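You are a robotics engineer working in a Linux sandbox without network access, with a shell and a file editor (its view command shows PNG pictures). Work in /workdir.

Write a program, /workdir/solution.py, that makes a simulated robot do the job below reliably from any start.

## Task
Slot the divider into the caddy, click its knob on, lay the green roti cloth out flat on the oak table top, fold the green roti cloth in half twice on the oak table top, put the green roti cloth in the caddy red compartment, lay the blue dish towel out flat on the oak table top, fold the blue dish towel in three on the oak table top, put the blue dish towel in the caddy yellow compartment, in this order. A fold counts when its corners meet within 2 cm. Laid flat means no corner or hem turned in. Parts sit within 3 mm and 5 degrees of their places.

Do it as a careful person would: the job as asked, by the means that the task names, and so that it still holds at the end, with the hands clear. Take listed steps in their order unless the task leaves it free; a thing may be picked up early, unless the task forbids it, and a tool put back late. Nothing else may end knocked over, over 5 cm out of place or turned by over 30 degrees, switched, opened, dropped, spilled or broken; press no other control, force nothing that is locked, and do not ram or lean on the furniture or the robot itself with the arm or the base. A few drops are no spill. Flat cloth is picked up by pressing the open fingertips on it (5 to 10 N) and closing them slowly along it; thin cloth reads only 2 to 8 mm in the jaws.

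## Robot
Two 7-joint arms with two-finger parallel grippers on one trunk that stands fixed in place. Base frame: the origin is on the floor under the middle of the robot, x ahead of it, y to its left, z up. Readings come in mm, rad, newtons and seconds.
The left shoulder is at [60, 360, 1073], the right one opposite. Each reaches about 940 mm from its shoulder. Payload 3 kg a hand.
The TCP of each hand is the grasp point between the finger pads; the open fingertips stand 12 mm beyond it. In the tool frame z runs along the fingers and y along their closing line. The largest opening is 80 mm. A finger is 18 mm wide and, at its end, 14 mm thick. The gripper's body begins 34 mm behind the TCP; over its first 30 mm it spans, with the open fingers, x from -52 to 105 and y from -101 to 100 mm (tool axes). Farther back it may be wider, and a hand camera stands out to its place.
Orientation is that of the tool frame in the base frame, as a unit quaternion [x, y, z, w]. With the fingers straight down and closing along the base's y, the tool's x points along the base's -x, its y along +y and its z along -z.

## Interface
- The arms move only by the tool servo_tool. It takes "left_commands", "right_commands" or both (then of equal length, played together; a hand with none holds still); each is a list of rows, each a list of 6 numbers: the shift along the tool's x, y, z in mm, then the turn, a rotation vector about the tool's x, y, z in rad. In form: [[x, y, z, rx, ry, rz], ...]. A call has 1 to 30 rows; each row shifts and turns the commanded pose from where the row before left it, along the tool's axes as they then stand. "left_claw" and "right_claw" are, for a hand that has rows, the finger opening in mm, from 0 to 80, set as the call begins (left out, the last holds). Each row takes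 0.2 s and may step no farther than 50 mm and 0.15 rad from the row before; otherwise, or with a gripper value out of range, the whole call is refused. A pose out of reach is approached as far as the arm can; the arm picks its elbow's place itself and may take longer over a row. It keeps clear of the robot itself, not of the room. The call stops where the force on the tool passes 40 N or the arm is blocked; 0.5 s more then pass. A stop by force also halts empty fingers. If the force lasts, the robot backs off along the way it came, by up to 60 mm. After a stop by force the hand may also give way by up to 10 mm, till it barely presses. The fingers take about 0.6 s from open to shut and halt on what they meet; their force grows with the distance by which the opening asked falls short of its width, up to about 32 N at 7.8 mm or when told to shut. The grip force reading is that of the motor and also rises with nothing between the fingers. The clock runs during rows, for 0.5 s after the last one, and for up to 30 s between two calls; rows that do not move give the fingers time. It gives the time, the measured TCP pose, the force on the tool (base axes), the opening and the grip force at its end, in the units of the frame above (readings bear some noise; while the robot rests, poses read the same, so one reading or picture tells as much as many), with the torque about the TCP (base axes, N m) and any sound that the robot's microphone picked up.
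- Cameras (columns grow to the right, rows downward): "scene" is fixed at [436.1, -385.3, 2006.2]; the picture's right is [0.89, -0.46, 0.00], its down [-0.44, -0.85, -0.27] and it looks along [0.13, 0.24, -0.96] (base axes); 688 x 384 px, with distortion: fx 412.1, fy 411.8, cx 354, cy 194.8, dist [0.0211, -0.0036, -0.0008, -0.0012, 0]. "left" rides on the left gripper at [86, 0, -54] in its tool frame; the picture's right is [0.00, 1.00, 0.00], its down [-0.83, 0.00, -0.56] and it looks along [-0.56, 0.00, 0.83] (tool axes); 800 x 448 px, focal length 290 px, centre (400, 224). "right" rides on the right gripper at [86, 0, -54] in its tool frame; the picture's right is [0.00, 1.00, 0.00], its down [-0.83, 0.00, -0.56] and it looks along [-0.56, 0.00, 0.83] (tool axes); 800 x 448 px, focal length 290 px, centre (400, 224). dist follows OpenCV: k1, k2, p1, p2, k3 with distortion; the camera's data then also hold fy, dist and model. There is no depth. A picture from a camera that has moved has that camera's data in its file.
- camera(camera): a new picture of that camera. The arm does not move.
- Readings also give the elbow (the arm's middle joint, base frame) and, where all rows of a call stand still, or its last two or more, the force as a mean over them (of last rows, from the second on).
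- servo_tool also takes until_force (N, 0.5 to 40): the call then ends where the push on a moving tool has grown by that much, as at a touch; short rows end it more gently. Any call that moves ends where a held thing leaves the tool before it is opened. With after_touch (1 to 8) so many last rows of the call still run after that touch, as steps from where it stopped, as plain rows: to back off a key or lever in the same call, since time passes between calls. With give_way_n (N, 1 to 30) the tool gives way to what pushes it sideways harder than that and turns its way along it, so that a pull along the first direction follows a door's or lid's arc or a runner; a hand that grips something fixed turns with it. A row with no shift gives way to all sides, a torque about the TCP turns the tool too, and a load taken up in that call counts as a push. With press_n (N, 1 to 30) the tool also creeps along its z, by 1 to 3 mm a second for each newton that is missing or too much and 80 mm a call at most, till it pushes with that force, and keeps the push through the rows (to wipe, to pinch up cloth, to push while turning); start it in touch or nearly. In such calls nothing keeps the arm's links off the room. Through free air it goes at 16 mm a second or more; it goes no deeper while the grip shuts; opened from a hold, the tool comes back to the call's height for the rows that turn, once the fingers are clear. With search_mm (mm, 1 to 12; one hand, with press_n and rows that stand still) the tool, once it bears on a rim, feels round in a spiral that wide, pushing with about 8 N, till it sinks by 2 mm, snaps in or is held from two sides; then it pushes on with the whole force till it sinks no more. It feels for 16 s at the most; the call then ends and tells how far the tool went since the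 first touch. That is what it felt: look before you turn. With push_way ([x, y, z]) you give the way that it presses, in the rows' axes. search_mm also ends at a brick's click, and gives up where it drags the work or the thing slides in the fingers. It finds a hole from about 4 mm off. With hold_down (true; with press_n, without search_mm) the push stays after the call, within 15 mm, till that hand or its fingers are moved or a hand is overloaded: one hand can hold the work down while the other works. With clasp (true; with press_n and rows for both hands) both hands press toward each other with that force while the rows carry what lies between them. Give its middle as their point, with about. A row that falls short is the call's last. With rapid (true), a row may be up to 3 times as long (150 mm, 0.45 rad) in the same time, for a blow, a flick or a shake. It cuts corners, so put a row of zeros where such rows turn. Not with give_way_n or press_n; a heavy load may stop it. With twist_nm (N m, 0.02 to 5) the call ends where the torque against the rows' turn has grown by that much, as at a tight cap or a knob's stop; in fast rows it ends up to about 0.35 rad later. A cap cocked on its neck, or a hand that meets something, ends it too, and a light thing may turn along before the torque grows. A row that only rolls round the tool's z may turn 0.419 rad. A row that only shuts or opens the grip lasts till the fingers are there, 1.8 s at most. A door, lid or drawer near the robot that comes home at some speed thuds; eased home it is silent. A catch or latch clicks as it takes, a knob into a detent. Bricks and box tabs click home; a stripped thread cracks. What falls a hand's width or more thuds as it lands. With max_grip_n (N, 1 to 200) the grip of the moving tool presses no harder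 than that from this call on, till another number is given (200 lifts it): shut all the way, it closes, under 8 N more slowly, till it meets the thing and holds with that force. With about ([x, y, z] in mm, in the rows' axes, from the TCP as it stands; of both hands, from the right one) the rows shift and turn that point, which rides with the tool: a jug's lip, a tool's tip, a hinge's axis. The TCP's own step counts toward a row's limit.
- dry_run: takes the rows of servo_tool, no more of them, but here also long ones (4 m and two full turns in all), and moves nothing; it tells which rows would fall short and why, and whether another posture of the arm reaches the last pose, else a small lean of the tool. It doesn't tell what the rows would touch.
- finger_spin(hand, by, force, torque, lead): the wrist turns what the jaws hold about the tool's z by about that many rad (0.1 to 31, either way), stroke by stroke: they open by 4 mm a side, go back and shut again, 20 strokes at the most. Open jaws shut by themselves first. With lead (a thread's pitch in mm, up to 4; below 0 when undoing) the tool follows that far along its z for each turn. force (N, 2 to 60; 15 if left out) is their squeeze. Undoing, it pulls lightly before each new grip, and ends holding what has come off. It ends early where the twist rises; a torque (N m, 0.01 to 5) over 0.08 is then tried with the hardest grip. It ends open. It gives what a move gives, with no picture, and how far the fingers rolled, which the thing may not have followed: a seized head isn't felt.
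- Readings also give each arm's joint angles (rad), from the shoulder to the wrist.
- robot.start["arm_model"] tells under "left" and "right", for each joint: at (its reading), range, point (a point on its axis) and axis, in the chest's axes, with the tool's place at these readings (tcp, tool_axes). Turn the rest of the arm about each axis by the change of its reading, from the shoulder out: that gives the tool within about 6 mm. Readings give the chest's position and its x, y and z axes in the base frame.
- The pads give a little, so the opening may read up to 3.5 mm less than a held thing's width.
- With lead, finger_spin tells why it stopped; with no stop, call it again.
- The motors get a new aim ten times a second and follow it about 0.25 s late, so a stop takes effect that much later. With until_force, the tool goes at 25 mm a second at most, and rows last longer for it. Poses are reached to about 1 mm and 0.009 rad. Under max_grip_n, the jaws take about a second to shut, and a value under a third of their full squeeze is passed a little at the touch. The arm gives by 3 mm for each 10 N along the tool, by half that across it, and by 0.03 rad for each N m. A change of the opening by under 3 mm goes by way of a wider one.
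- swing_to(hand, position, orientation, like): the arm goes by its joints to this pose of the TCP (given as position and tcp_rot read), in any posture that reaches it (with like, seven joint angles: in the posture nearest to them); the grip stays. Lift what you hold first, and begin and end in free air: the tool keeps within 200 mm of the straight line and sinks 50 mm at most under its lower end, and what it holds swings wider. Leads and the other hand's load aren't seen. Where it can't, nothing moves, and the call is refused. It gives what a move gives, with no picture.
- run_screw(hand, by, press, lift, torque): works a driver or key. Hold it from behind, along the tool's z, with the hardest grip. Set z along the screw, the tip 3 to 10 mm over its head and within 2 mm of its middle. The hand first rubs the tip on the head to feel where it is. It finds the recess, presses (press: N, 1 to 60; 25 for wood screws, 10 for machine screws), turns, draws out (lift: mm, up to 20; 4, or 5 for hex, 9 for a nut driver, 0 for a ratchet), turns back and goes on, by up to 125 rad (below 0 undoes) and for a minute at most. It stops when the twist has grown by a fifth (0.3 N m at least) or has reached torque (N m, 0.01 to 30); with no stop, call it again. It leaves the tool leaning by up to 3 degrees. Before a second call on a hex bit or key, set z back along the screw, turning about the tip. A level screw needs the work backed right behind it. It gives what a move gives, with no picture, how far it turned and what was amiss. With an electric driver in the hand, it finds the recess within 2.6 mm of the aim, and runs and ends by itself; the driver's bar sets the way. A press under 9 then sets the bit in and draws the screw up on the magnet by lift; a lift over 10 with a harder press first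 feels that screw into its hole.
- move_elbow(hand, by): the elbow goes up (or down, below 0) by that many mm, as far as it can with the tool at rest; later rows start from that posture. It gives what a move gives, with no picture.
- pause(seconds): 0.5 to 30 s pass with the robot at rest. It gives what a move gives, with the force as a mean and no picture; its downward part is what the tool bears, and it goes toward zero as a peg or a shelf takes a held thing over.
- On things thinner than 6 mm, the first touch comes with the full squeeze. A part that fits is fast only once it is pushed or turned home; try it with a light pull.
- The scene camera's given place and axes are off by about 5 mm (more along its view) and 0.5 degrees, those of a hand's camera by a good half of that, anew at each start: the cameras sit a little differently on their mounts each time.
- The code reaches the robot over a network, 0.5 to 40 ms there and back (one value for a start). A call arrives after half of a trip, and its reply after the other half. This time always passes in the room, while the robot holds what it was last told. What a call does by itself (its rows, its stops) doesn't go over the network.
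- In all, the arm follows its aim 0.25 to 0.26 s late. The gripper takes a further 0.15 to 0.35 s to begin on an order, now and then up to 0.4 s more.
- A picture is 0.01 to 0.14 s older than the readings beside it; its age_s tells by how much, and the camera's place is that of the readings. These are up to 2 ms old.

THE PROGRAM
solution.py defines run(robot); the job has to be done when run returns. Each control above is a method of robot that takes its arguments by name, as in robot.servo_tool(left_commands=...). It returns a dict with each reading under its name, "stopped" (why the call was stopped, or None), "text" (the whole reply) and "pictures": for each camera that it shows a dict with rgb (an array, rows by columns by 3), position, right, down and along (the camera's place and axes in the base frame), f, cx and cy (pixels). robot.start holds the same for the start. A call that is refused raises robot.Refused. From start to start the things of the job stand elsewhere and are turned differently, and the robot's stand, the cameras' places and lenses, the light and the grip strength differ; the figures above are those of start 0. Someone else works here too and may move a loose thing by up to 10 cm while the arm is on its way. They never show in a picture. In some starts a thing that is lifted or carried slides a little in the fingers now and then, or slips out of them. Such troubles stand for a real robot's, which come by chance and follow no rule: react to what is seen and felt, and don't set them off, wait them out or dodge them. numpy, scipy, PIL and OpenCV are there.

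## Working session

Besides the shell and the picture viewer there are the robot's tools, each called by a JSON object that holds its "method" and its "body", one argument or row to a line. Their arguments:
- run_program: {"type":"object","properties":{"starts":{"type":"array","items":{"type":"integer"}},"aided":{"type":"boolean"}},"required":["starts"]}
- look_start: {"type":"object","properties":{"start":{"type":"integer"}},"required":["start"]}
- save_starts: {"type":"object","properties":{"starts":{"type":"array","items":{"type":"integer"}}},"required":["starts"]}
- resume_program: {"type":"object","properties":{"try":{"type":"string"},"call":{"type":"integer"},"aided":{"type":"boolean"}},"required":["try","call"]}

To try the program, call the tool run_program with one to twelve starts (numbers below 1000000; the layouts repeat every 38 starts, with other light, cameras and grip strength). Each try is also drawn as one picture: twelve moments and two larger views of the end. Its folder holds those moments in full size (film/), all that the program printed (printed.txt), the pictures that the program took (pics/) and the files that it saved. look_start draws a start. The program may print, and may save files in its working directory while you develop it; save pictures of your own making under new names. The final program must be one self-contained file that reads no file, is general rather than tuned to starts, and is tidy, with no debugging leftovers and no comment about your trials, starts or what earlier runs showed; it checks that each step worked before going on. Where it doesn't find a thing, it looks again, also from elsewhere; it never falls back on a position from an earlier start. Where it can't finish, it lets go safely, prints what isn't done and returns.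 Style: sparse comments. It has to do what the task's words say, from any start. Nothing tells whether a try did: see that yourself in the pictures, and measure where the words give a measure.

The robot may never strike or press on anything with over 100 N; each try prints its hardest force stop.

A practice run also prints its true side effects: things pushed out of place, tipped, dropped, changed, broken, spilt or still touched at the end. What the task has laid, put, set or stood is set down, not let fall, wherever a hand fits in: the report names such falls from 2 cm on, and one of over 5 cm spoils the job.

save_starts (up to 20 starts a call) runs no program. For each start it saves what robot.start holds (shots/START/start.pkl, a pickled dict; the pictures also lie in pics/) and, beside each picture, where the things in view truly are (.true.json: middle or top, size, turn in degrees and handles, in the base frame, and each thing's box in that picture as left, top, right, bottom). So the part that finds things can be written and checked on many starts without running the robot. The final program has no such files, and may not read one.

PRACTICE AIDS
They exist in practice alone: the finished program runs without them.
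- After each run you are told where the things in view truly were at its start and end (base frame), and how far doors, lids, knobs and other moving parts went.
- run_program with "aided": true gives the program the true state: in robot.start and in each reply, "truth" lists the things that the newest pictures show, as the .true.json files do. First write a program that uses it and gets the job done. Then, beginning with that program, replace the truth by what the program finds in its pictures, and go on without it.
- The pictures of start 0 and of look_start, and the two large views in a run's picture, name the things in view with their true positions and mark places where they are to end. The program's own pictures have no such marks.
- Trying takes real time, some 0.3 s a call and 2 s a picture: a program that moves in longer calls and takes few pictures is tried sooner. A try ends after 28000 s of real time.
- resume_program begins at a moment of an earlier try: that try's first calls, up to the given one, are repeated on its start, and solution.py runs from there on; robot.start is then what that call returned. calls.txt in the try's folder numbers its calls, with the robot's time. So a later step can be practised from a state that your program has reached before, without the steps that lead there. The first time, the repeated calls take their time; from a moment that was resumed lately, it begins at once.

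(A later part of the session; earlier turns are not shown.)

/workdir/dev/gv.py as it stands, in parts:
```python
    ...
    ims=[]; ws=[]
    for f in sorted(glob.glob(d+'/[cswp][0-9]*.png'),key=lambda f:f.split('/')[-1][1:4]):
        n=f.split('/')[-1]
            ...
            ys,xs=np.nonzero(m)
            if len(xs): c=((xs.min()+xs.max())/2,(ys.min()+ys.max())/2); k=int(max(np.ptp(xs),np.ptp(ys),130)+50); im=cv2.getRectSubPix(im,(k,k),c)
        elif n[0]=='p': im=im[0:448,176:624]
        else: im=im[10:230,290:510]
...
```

{"method": "run_program", "body": {
  "starts": [88,90,92,93,99,103,109,111]
}}

```text
start 88: the program ran to its end; ended at 755 s after 405 calls; force stops 5, the hardest at 40 N; side effects: none; picture: runs/038_start88/film.png
truly, at the start (base frame, mm): caddy divider middle [787.0, -269.0, 767.0], turned -2.0 degrees; divider knob middle [693.0, 32.0, 742.0], turned 45.0 degrees; green roti cloth middle [464.0, 338.0, 747.0]; oak table top top [680.0, 0.0, 730.0], turned -90.0 degrees; caddy red compartment top [530.0, -417.0, 736.0], turned -90.0 degrees; blue dish towel middle [750.0, 289.0, 747.0]; caddy yellow compartment top [530.0, -230.0, 736.0], turned -90.0 degrees; linen caddy middle [530.0, -328.0, 755.0], turned -90.0 degrees
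truly, at the end (base frame, mm): caddy divider middle [530.0, -319.0, 767.0], turned -90.0 degrees; divider knob middle [530.0, -319.0, 799.0], turned 14.0 degrees; green roti cloth middle [585.0, -408.0, 749.0]; oak table top top [680.0, 0.0, 730.0], turned -90.0 degrees; caddy red compartment top [530.0, -417.0, 736.0], turned -90.0 degrees; blue dish towel middle [514.0, -236.0, 747.0]; caddy yellow compartment top [530.0, -230.0, 736.0], turned -90.0 degrees; linen caddy middle [530.0, -328.0, 755.0], turned -90.0 degrees; chilli cup middle [540.0, 675.0, 753.0], turned -90.0 degrees; turmeric cup middle [625.0, 675.0, 753.0], turned -90.0 degrees; saffron cup middle [710.0, 675.0, 753.0], turned -90.0 degrees; nigella cup middle [540.0, 755.0, 753.0], turned -90.0 degrees; sumac cup middle [625.0, 755.0, 753.0], turned -90.0 degrees; divider holder middle [787.0, -269.0, 741.0], turned -92.0 degrees; cumin cup middle [710.0, 755.0, 753.0], turned -90.0 degrees
rigid t66 onel onel | 30 MISS skew | 29 skew | 51 hem | 82 d4 s6 w 1.9 2.4 7,32 49,-39 [ 289 147 301 139 d11 ] w 8.9 1.7 -28,-36 -9,22 relax [ 140 155 160 190 d17 ] BAD stow 120 0.4 r 1 1 1 [6.6] [ 111 169 173 118 d17 ] REDO it came unfolded t333
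| 37 onel | 38 skew | 38 skew | 59 skew | 35 skew | 42 onel | 31 skew | 57 hem | 84 d8 s67 hem | 83 d8 s62 hem | 98 d6 s0 w 2.7 2.9 [ 128 274 146 258 d22 ] BAD stow 185 0.4 r -1 -1 0 [5.3] [ 229 145 238 130 d21 ] stow 185 0.4 r -1 -1 3 [5.0] [ 227 140 202 135 d17 ] REDO its compartment is out of reach t748

start 90: the program ran to its end; ended at 58 s after 43 calls; force stops 0; side effects: none; picture: runs/038_start90/film.png
truly, at the start (base frame, mm): caddy divider middle [823.0, -182.0, 767.0], turned -15.0 degrees; divider knob middle [690.0, -72.0, 742.0], turned -84.0 degrees; green roti cloth middle [427.0, 409.0, 746.0]; oak table top top [630.0, 0.0, 730.0], turned -90.0 degrees; caddy red compartment top [480.0, -417.0, 736.0], turned -90.0 degrees; blue dish towel middle [725.0, 217.0, 748.0]; caddy yellow compartment top [480.0, -230.0, 736.0], turned -90.0 degrees; linen caddy middle [480.0, -328.0, 755.0], turned -90.0 degrees; divider holder middle [823.0, -182.0, 741.0], turned -105.0 degrees
truly, at the end (base frame, mm): caddy divider middle [480.0, -319.0, 767.0], turned -90.0 degrees; divider knob middle [690.0, -72.0, 742.0], turned -84.0 degrees; green roti cloth middle [427.0, 409.0, 746.0]; oak table top top [630.0, 0.0, 730.0], turned -90.0 degrees; caddy red compartment top [480.0, -416.0, 736.0], turned -90.0 degrees; blue dish towel middle [725.0, 217.0, 748.0]; caddy yellow compartment top [480.0, -229.0, 736.0], turned -90.0 degrees; linen caddy middle [480.0, -327.0, 755.0], turned -90.0 degrees; chilli cup middle [490.0, 675.0, 753.0], turned -90.0 degrees; nigella cup middle [490.0, 755.0, 753.0], turned -90.0 degrees; sumac cup middle [575.0, 755.0, 753.0], turned -90.0 degrees; cumin cup middle [660.0, 755.0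, 753.0], turned -90.0 degrees
AGAIN Not done (it is not standing anywhere in sight): slot the divider; click the knob on; lay the roti cloth flat; fold the roti cloth; put the roti cloth into the red compartment; lay the towel flat; fold the towel; put the towel into the yellow compartment

start 92: the program ran to its end; ended at 63 s after 52 calls; force stops 1, the hardest at 40 N; side effects: none; picture: runs/038_start92/film.png
truly, at the start (base frame, mm): caddy divider middle [756.0, -204.0, 767.0], turned 3.0 degrees; divider knob middle [670.0, -82.0, 742.0], turned 70.0 degrees; green roti cloth middle [415.0, 422.0, 748.0]; oak table top top [630.0, 0.0, 730.0], turned -90.0 degrees; caddy red compartment top [480.0, -417.0, 736.0], turned -90.0 degrees; blue dish towel middle [720.0, 337.0, 749.0]; caddy yellow compartment top [480.0, -230.0, 736.0], turned -90.0 degrees; linen caddy middle [480.0, -328.0, 755.0], turned -90.0 degrees; divider holder middle [756.0, -204.0, 741.0], turned -87.0 degrees
truly, at the end (base frame, mm): caddy divider middle [479.0, -325.0, 767.0], turned -90.0 degrees; divider knob middle [583.0, -88.0, 742.0], turned 67.0 degrees; green roti cloth middle [415.0, 422.0, 748.0]; oak table top top [630.0, 0.0, 730.0], turned -90.0 degrees; caddy red compartment top [478.0, -422.0, 736.0], turned -90.0 degrees; blue dish towel middle [720.0, 337.0, 749.0]; caddy yellow compartment top [479.0, -235.0, 736.0], turned -90.0 degrees; divider holder middle [756.0, -204.0, 741.0], turned -87.0 degrees; linen caddy middle [479.0, -333.0, 755.0], turned -90.0 degrees; turmeric cup middle [575.0, 675.0, 753.0], turned -90.0 degrees; saffron cup middle [660.0, 675.0, 753.0], turned -90.0 degrees
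AGAIN Not done (stopped in row 1 (right hand): the force on the tool passed its limit at 40 N (the readings are from after the stop); the commanded pose is now the measured one): click the knob on; lay the roti cloth flat; fold the roti cloth; put the roti cloth into the red compartment; lay the towel flat; fold the towel; put the towel into the yellow compartment

start 93: the program ran to its end; ended at 580 s after 317 calls; force stops 3, the hardest at 40 N; side effects: none; picture: runs/038_start93/film.png
truly, at the start (base frame, mm): caddy divider middle [786.0, -173.0, 767.0], turned 3.0 degrees; divider knob middle [615.0, -4.0, 742.0], turned -2.0 degrees; green roti cloth middle [463.0, 394.0, 747.0]; oak table top top [680.0, 50.0, 730.0], turned -90.0 degrees; caddy red compartment top [530.0, -367.0, 736.0], turned -90.0 degrees; blue dish towel middle [723.0, 281.0, 748.0]; caddy yellow compartment top [530.0, -180.0, 736.0], turned -90.0 degrees; divider holder middle [786.0, -173.0, 741.0], turned -87.0 degrees; linen caddy middle [530.0, -278.0, 755.0], turned -90.0 degrees
truly, at the end (base frame, mm): caddy divider middle [531.0, -272.0, 767.0], turned -90.0 degrees; divider knob middle [531.0, -272.0, 799.0], turned -35.0 degrees; green roti cloth middle [567.0, -372.0, 748.0]; oak table top top [680.0, 50.0, 730.0], turned -90.0 degrees; caddy red compartment top [530.0, -369.0, 736.0], turned -90.0 degrees; blue dish towel middle [506.0, -187.0, 745.0]; caddy yellow compartment top [530.0, -182.0, 736.0], turned -90.0 degrees; linen caddy middle [530.0, -279.0, 755.0], turned -90.0 degrees
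RETRY rigid t69 onel onel | 29 skew | 40 hem | 83 d7 s8 w 2.4 1.9 9,6 41,24 [ 303 158 239 132 d15 ] BAD w 2.5 1.4 -26,-40 20,19 [ 97 221 186 181 d22 ] BAD stow 120 0.4 r 1 1 1 [4.4] [ 138 170 172 153 d24 ] REDO its compartment is out of reach t315
| 47 onel | 47 skew | 61 skew | 67 hem | 97 d4 s11 hem | 99 d4 s0 w 2.8 2.7 [ 131 263 132 259 d4 ] stow 185 0.4 l 1 -1 2 [5.8] [ 241 121 209 166 d14 ] REDO it came unfolded t571

start 99: the program ran to its end; ended at 766 s after 397 calls; force stops 0; side effects: none; picture: runs/038_start99/film.png
truly, at the start (base frame, mm): caddy divider middle [831.0, -304.0, 767.0], turned -7.0 degrees; divider knob middle [735.0, -22.0, 742.0], turned 3.0 degrees; green roti cloth middle [482.0, 319.0, 745.0]; oak table top top [680.0, -50.0, 730.0], turned -90.0 degrees; caddy red compartment top [530.0, -467.0, 736.0], turned -90.0 degrees; blue dish towel middle [827.0, 196.0, 749.0]; caddy yellow compartment top [530.0, -280.0, 736.0], turned -90.0 degrees; linen caddy middle [530.0, -378.0, 755.0], turned -90.0 degrees; turmeric cup middle [625.0, 625.0, 753.0], turned -90.0 degrees; divider holder middle [831.0, -304.0, 741.0], turned -97.0 degrees; chilli cup middle [540.0, 625.0, 753.0], turned -90.0 degrees; saffron cup middle [710.0, 625.0, 753.0], turned -90.0 degrees
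truly, at the end (base frame, mm): caddy divider middle [527.0, -369.0, 767.0], turned -90.0 degrees; divider knob middle [527.0, -369.0, 799.0], turned -25.0 degrees; green roti cloth middle [508.0, -270.0, 743.0]; oak table top top [680.0, -50.0, 730.0], turned -90.0 degrees; caddy red compartment top [528.0, -467.0, 736.0], turned -90.0 degrees; blue dish towel middle [570.0, -290.0, 746.0]; caddy yellow compartment top [528.0, -280.0, 736.0], turned -90.0 degrees; linen caddy middle [528.0, -378.0, 755.0], turned -90.0 degrees; chilli cup middle [540.0, 625.0, 753.0], turned -90.0 degrees; turmeric cup middle [625.0, 625.0, 753.0], turned -90.0 degrees; saffron cup middle [710.0, 625.0, 753.0], turned -90.0 degrees; cumin cup middle [710.0, 705.0, 753.0], turned -90.0 degrees; divider holder middle [831.0, -304.0, 741.0], turned -97.0 degrees
rigid t64 onel onel | 33 hem | 81 d21 s9 hem | 82 d18 s7 hem | 83 d24 s3 hem | 82 d26 s1 hem | 83 d25 s1 hem | 82 d17 s8 hem | 82 d22 s2 hem | 83 d6 s2 w 1.9 2.1 -14,21 -8,-8 [ 296 141 275 148 d7 ] MISS REDO the pinch missed t454
| 42 onel | 50 hem | 73 hem | 89 d18 s86 hem | 97 d13 s7 hem | 98 d8 s0 w 2.4 2.5 [ 269 136 264 131 d7 ] stow 185 0.4 r 1 -1 3 [6.6] [ 242 128 219 154 d13 ] stow 185 0.4 r 1 -1 1 [8.0] [ 225 141 249 130 d8 ] stow 185 0.4 r 1 -1 1 [6.7] [ 228 131 223 136 d12 ] REDO it would not lie neatly t759

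start 103: the program ran to its end; ended at 517 s after 264 calls; force stops 0; side effects: none; picture: runs/038_start103/film.png
truly, at the start (base frame, mm): caddy divider middle [768.0, -339.0, 767.0], turned -10.0 degrees; divider knob middle [684.0, -49.0, 742.0], turned -169.0 degrees; green roti cloth middle [471.0, 349.0, 748.0]; oak table top top [680.0, -50.0, 730.0], turned -90.0 degrees; caddy red compartment top [530.0, -467.0, 736.0], turned -90.0 degrees; blue dish towel middle [734.0, 237.0, 750.0]; caddy yellow compartment top [530.0, -280.0, 736.0], turned -90.0 degrees; linen caddy middle [530.0, -378.0, 755.0], turned -90.0 degrees
truly, at the end (base frame, mm): caddy divider middle [529.0, -369.0, 767.0], turned -90.0 degrees; divider knob middle [529.0, -369.0, 799.0], turned 164.0 degrees; green roti cloth middle [490.0, -308.0, 750.0]; oak table top top [680.0, -50.0, 730.0], turned -90.0 degrees; caddy red compartment top [530.0, -467.0, 736.0], turned -90.0 degrees; blue dish towel middle [538.0, -279.0, 746.0]; caddy yellow compartment top [530.0, -280.0, 736.0], turned -90.0 degrees; linen caddy middle [530.0, -377.0, 755.0], turned -90.0 degrees; chilli cup middle [540.0, 625.0, 753.0], turned -90.0 degrees; turmeric cup middle [625.0, 625.0, 753.0], turned -90.0 degrees; saffron cup middle [710.0, 625.0, 753.0], turned -90.0 degrees; sumac cup middle [625.0, 705.0, 753.0], turned -90.0 degrees; divider holder middle [768.0, -339.0, 741.0], turned -100.0 degrees; cumin cup middle [710.0, 705.0, 753.0], turned -90.0 degrees
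rigid t68 onel onel | 28 hem | 63 hem | 82 d4 s7 w 2.0 2.1 16,-11 20,10 [ 297 151 254 136 d17 ] BAD MISS REDO the pinch missed t269
| 56 onel | 39 MISS skew | 39 skew | 67 hem | 97 d9 s3 hem | 96 d7 s5 w 2.1 3.2 [ 266 136 251 134 d7 ] stow 185 0.4 r 1 -1 3 [8.5] [ 215 121 223 145 d14 ] REDO its compartment is out of reach t509

start 109: the program ran to its end; ended at 537 s after 301 calls; force stops 0; side effects: none; picture: runs/038_start109/film.png
truly, at the start (base frame, mm): caddy divider middle [765.0, -110.0, 767.0], turned 4.0 degrees; divider knob middle [565.0, 49.0, 742.0], turned -73.0 degrees; green roti cloth middle [521.0, 442.0, 749.0]; oak table top top [680.0, 50.0, 730.0], turned -90.0 degrees; caddy red compartment top [530.0, -367.0, 736.0], turned -90.0 degrees; blue dish towel middle [818.0, 300.0, 747.0]; caddy yellow compartment top [530.0, -180.0, 736.0], turned -90.0 degrees; linen caddy middle [530.0, -278.0, 755.0], turned -90.0 degrees; divider holder middle [765.0, -110.0, 741.0], turned -86.0 degrees
truly, at the end (base frame, mm): caddy divider middle [530.0, -271.0, 767.0], turned -90.0 degrees; divider knob middle [530.0, -271.0, 799.0], turned -112.0 degrees; green roti cloth middle [592.0, -364.0, 741.0]; oak table top top [680.0, 50.0, 730.0], turned -90.0 degrees; caddy red compartment top [530.0, -368.0, 736.0], turned -90.0 degrees; blue dish towel middle [544.0, -179.0, 746.0]; caddy yellow compartment top [530.0, -181.0, 736.0], turned -90.0 degrees; linen caddy middle [530.0, -278.0, 755.0], turned -90.0 degrees; chilli cup middle [540.0, 725.0, 753.0], turned -90.0 degrees; turmeric cup middle [625.0, 725.0, 753.0], turned -90.0 degrees; saffron cup middle [710.0, 725.0, 753.0], turned -90.0 degrees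; nigella cup middle [540.0, 805.0, 753.0], turned -90.0 degrees; sumac cup middle [625.0, 805.0, 753.0], turned -90.0 degrees
rigid t67 onel onel | 35 skew | 54 hem | 83 d3 s4 w 2.1 2.1 13,-1 -9,2 [ 285 142 295 147 d8 ] w 2.7 2.7 6,8 1,-20 [ 150 156 137 160 d19 ] stow 120 0.4 r 1 1 1 [4.4] [ 144 148 132 161 d6 ] t306
| 45 onel relax | 55 hem | 74 hem | 98 d7 s-1 w 3.0 2.9 [ 130 263 134 259 d4 ] stow 185 0.4 l 1 -1 2 [10.8] [ 235 129 225 139 d14 ] stow 185 0.4 l 1 -1 1 [8.3] [ 223 154 152 150 d17 ] REDO its compartment is out of reach t529

start 111: the program ran to its end; ended at 713 s after 380 calls; force stops 2, the hardest at 40 N; side effects: none; picture: runs/038_start111/film.png
truly, at the start (base frame, mm): caddy divider middle [811.0, -223.0, 767.0], turned -14.0 degrees; divider knob middle [695.0, 32.0, 742.0], turned 111.0 degrees; green roti cloth middle [524.0, 462.0, 748.0]; oak table top top [680.0, 50.0, 730.0], turned -90.0 degrees; caddy red compartment top [530.0, -367.0, 736.0], turned -90.0 degrees; blue dish towel middle [811.0, 303.0, 746.0]; caddy yellow compartment top [530.0, -180.0, 736.0], turned -90.0 degrees; linen caddy middle [530.0, -278.0, 755.0], turned -90.0 degrees; divider holder middle [811.0, -223.0, 741.0], turned -104.0 degrees
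truly, at the end (base frame, mm): caddy divider middle [529.0, -270.0, 767.0], turned -90.0 degrees; divider knob middle [529.0, -270.0, 799.0], turned 79.0 degrees; green roti cloth middle [588.0, -366.0, 748.0]; oak table top top [680.0, 50.0, 730.0], turned -90.0 degrees; caddy red compartment top [530.0, -367.0, 736.0], turned -90.0 degrees; blue dish towel middle [568.0, -181.0, 749.0]; caddy yellow compartment top [530.0, -180.0, 736.0], turned -90.0 degrees; linen caddy middle [530.0, -278.0, 755.0], turned -90.0 degrees; divider holder middle [811.0, -223.0, 741.0], turned -104.0 degrees
rigid t68 onel onel | 42 skew | 54 hem | 81 d4 s11 hem | 82 d2 s12 hem | 84 d3 s4 w 2.2 1.9 -7,3 -7,-1 [ 293 142 294 145 d3 ] w 2.7 1.7 -26,-31 -4,5 [ 140 164 156 178 d26 ] BAD stow 120 0.4 r 1 1 1 [2.8] [ 125 146 149 152 d16 ] stow 120 0.4 r 1 1 1 [3.4] [ 128 148 147 140 d8 ] t416
| 31 onel | 38 skew | 35 skew | 59 hem | 98 d6 s3 w 2.5 2.8 [ 135 263 131 260 d5 ] stow 185 0.4 l 1 -1 2 [6.7] [ 219 128 218 127 d5 ] stow 185 0.4 l 1 -1 1 [6.4] [ 206 132 203 120 d18 ] stow 185 0.4 l 1 -1 1 [7.1] [ 175 134 208 122 d16 ] REDO it would not lie neatly t705
```

```bash
cd /workdir; python - <<'EOF'
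p='dev/gv.py'; s=open(p).read()
s=s.replace("[cswp][0-9]","[cswpq][0-9]").replace("        elif n[0]=='p':","        elif n[0]=='q': im=im[:,100:700]\n        elif n[0]=='p':").replace("cv2.getRectSubPix(im,(k,k),c)","cv2.getRectSubPix(cv2.copyMakeBorder(im,200,200,200,200,0),(k,k),(c[0]+200,c[1]+200))")
open(p,'w').write(s)
EOF
ls runs/038_start111 | grep -v '^k' | tr '\n' ' '; python dev/gv.py a 245 '^[sp]0[012].*(flat|hang|free|laid|fold)' 038_start88 038_start93 038_start103
```

```text
c017_half.png c018_half.png c028_quarter.png calls.txt film film.png log.txt p010_hang_l.png p011_hang_r.png p014_laid_l.png p015_laid_r.png p021_hang_l.png p022_hang_r.png p025_laid_l.png p026_laid_r.png pics printed.txt q039_stow.png q040_stow.png q041_stow.png q043_stow.png q044_stow.png q045_stow.png q047_stow.png q048_stow.png q049_stow.png s001_one.png s002_one.png s003_skew.png s004_hem.png s005_hem.png s006_hem.png s007_flat.png s012_freel.png s013_freer.png s016_fold.png s023_freel.png s024_freer.png s027_fold.png s029_stowed.png s030_stowed.png s031_one.png s032_skew.png s033_skew.png s034_hem.png s035_flat.png s038_fold.png s042_stowed.png s046_stowed.png s050_stowed.png solution.py w008_pinch_l.png w009_pinch_r.png w019_pinch_l.png w020_pinch_r.png w036_pinch_l.png w037_pinch_r.png 
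```

View /workdir/view/a.png

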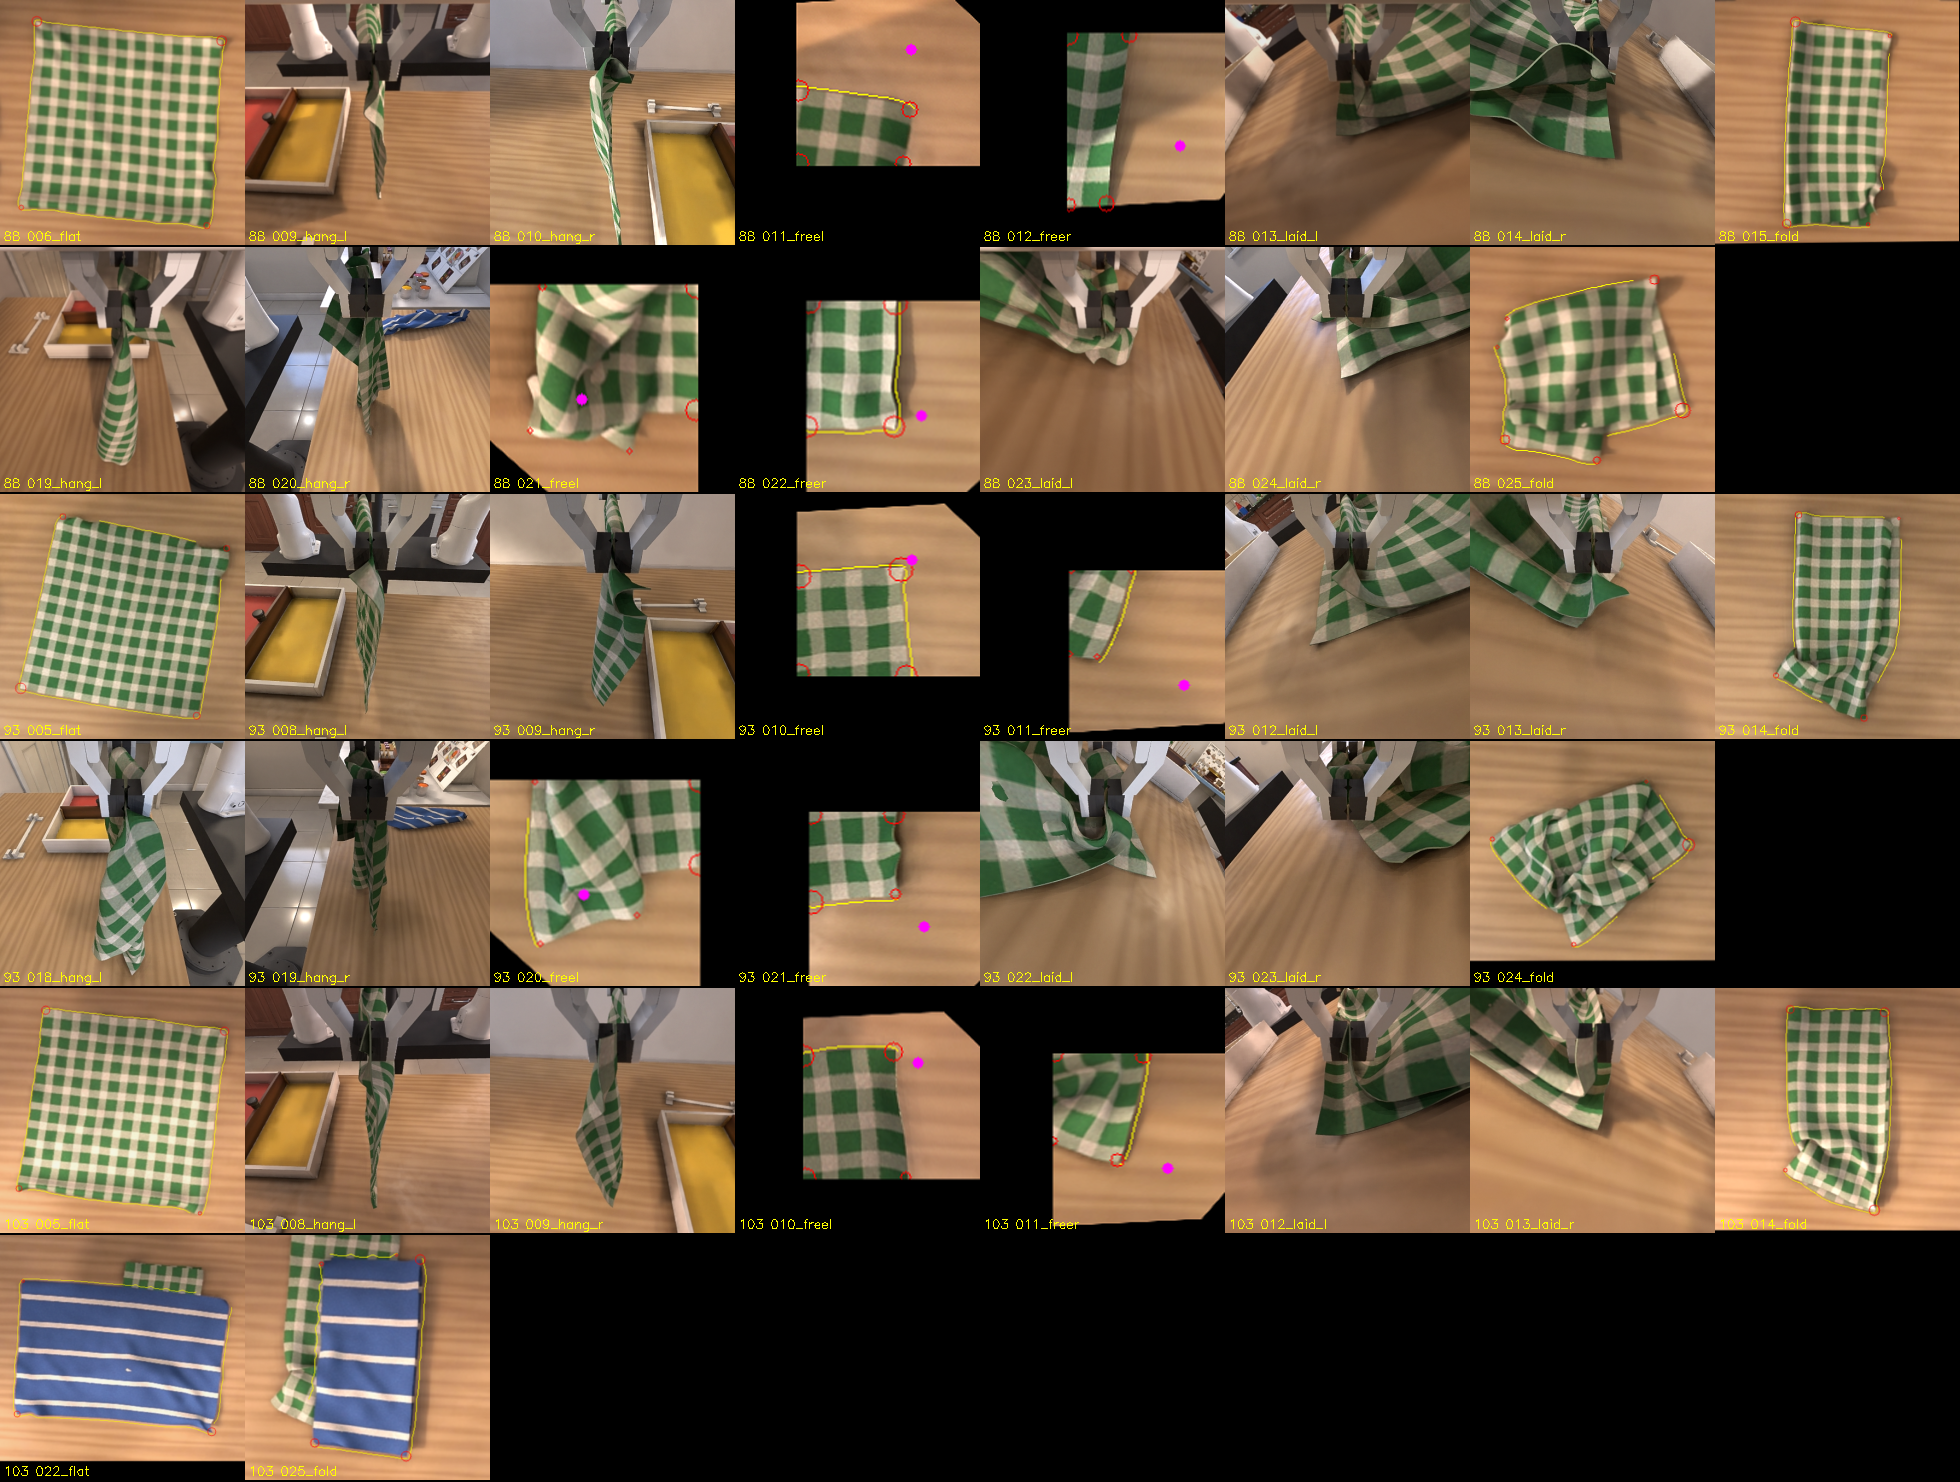

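```bash
cd /workdir; python dev/gv.py a 245 '^[spw]0[0123].*(flat|hang|free|laid|fold|pinch)' 038_start99 038_start109 038_start111; python - <<'EOF'
import cv2; im=cv2.imread('/workdir/view/a.png'); print(im.shape)
EOF
```

```text
(1976, 1813, 3)
```

View /workdir/view/a.png

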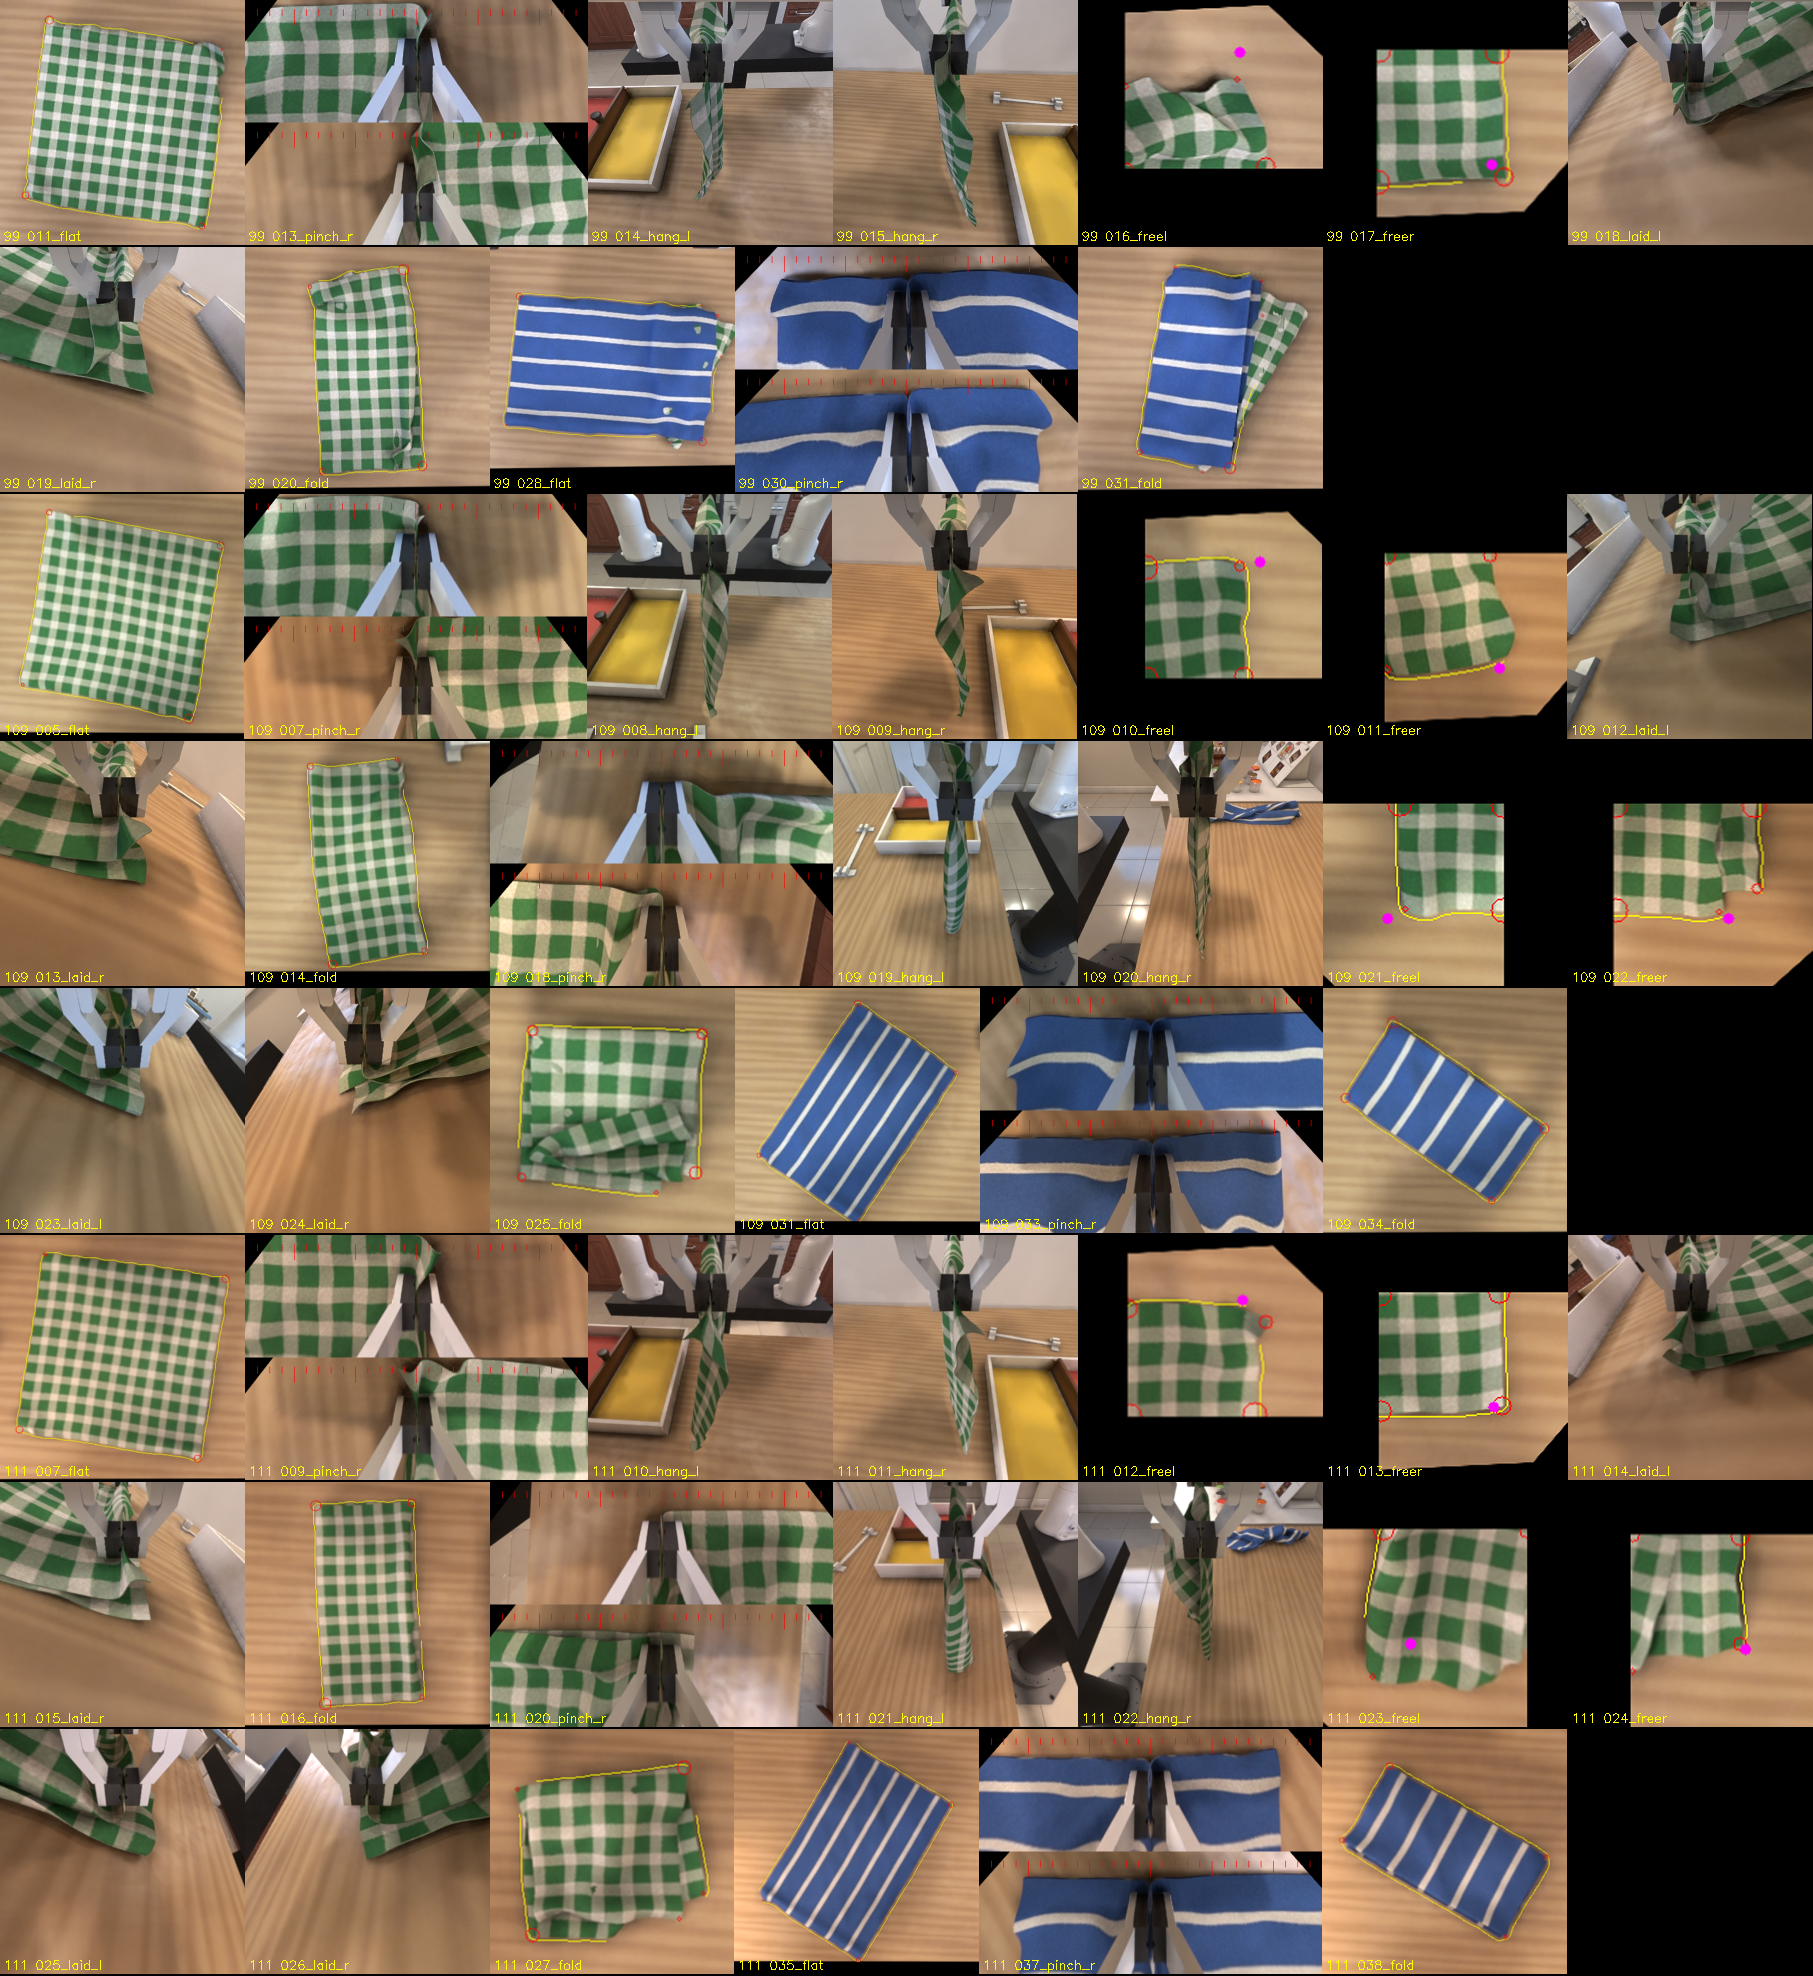

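```bash
cd /workdir; python dev/gv.py a:x 200 'q0|stowed' 038_start88 038_start93 038_start109 038_start111
```

```text
(no output)
```

View /workdir/view/a.png

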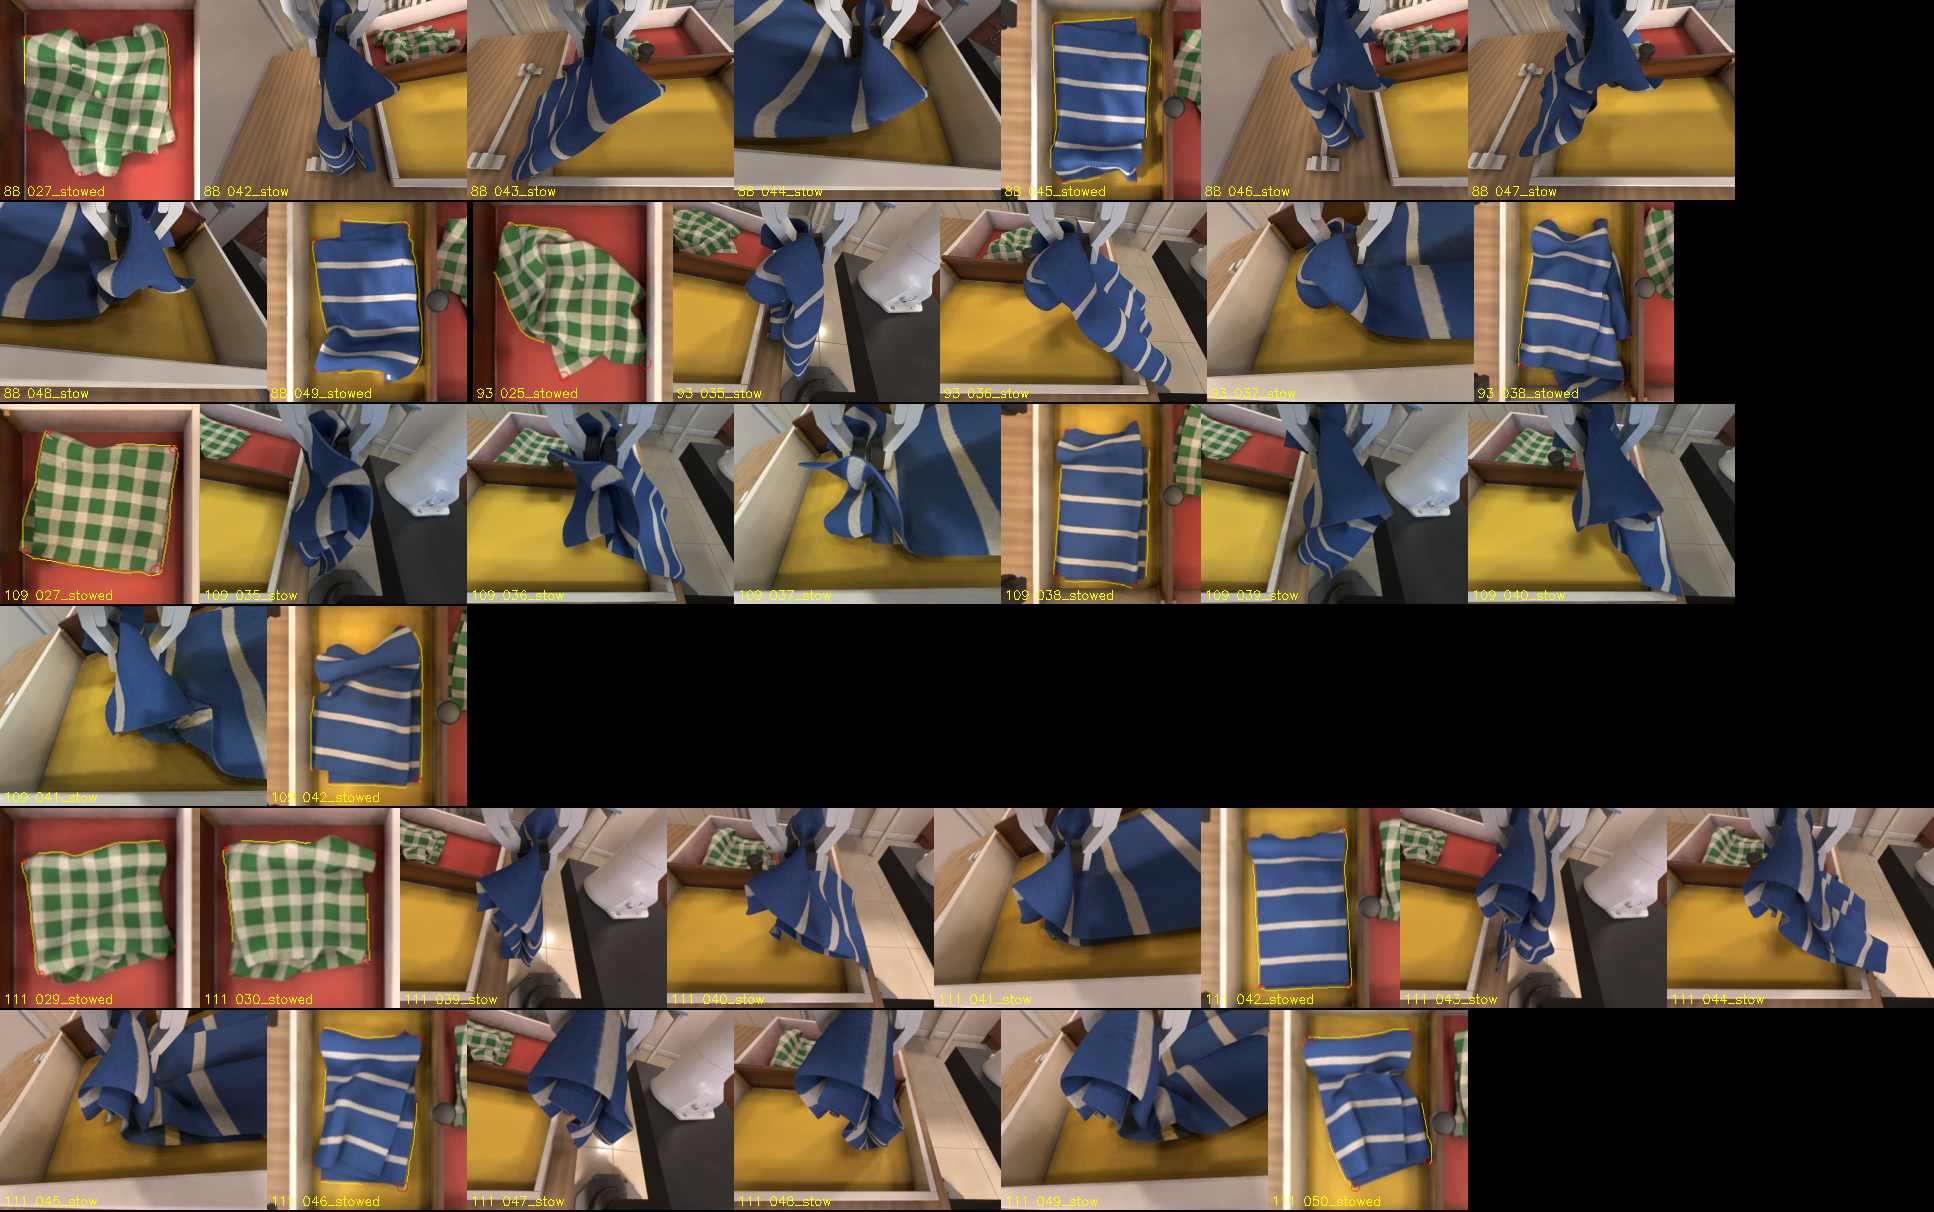

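```bash
cd /workdir
for r in 012 014 018; do for d in runs/${r}_*; do echo $d $(cat $d/printed.txt | tr '\n' ' ' | grep -oE '(w [0-9. ]+|\[[ 0-9d]+\])' | tr '\n' ' ' | cut -c1-220); done; done; echo; grep -vE '^(look|dry)' runs/038_start90/log.txt | cut -c1-170 | tail -14; echo; grep -vE '^(look|dry)' runs/038_start92/log.txt | cut -c1-200 | tail -16; tail -12 runs/038_start92/calls.txt | cut -c1-200
```

```text
runs/012_start0
runs/012_start15
runs/012_start2
runs/012_start20
runs/012_start21
runs/012_start22
runs/012_start3
runs/012_start30
runs/012_start36
runs/012_start4
runs/012_start5
runs/012_start8
runs/014_start0
runs/014_start15
runs/014_start2
runs/014_start20
runs/014_start22
runs/014_start3
runs/014_start30
runs/014_start36
runs/014_start4
runs/014_start5
runs/014_start6
runs/014_start8 w 18
runs/018_start11 w 6
runs/018_start18
runs/018_start26 w 6
runs/018_start28 w 6
runs/018_start29
runs/018_start3 w 6
runs/018_start4
runs/018_start9

refit [4795.9, -3265.8, 7299.4] 1.7 70.1
in hand [-7.1, 0.0, 153.2] moved [-2.0, 0.0, -19.9] [-0.0, -7.2, 0.0] 86.9
   mine held [479.4, -318.8, 791.6] 0.1
ends [-12.8, -11.3]
ended t 40.9 ["stopped in row 7 (right hand): the force on the tool changed by as much as was asked; the commanded pose now lies on the row's line, as far along as the to
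down t 40.9 ["stopped in row 7 (right hand): the force on the tool changed by as much as was asked; the commanded pose now lies on the row's line, as far along as the too
refit [4795.4, -3263.1, 7299.4] 1.9 78.1
sits [0.0, 0.0, -29.4] 0.8 52.3
   mine seated [479.9, -319.2, 757.5] 0.1
sighted
sighted
sighted
sighted
sighted

down t 39.0 ["stopped in row 7 (right hand): the force on the tool changed by as much as was asked; the commanded pose now lies on the row's line, as far along as the tool got"] ('l', [477.3, 10.5, 91
refit [4795.1, -3309.9, 7299.7] -1.0 77.7
sits [0.0, 0.0, -9.2] 3.9 79.0
   mine seated [479.1, -322.7, 759.6] -0.1
close [6702.1, -829.4, 7424.7] 81.2
   mine near [670.2, -82.9, 742.5] 11.4
close [6694.2, -813.2, 7424.7] 83.8
   mine near [669.4, -81.3, 742.5] 12.8
gripped t 52.4 [] ('l', [495.4, 437.2, 975.8], [0.0, 0.4, 0.8], 80.0, array([-0.459, -0.183,  0.284,  2.539,  0.08 ,  0.778, -1.141])) ('r', [669.0, -81.5, 751.7], [-0.2, -0.5, 0.4], 0.0, array([ 0.69
sighted
sighted (97, [582.8, -89.8, 742.5])
close [5820.7, -884.0, 7424.7] 82.6
   mine near [582.1, -88.4, 742.5] 3.4
close [5823.1, -881.5, 7424.7] 80.5
   mine near [582.3, -88.1, 742.5] 2.8
ended t 62.3 ['stops so far: 1, the hardest at 40 N', 'stopped in row 1 (right hand): the force on the tool passed its limit at 40 N (the readings are from after the stop); the commanded pose is now t
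41 53.5 s servo_tool
42 54.6 s servo_tool
43 56.1 s servo_tool
44 56.1 s camera
45 57.9 s servo_tool
46 57.9 s camera
47 60.1 s servo_tool
48 60.1 s camera
49 61.1 s servo_tool
50 61.2 s camera
51 62.3 s servo_tool
52 63.4 s servo_tool
```

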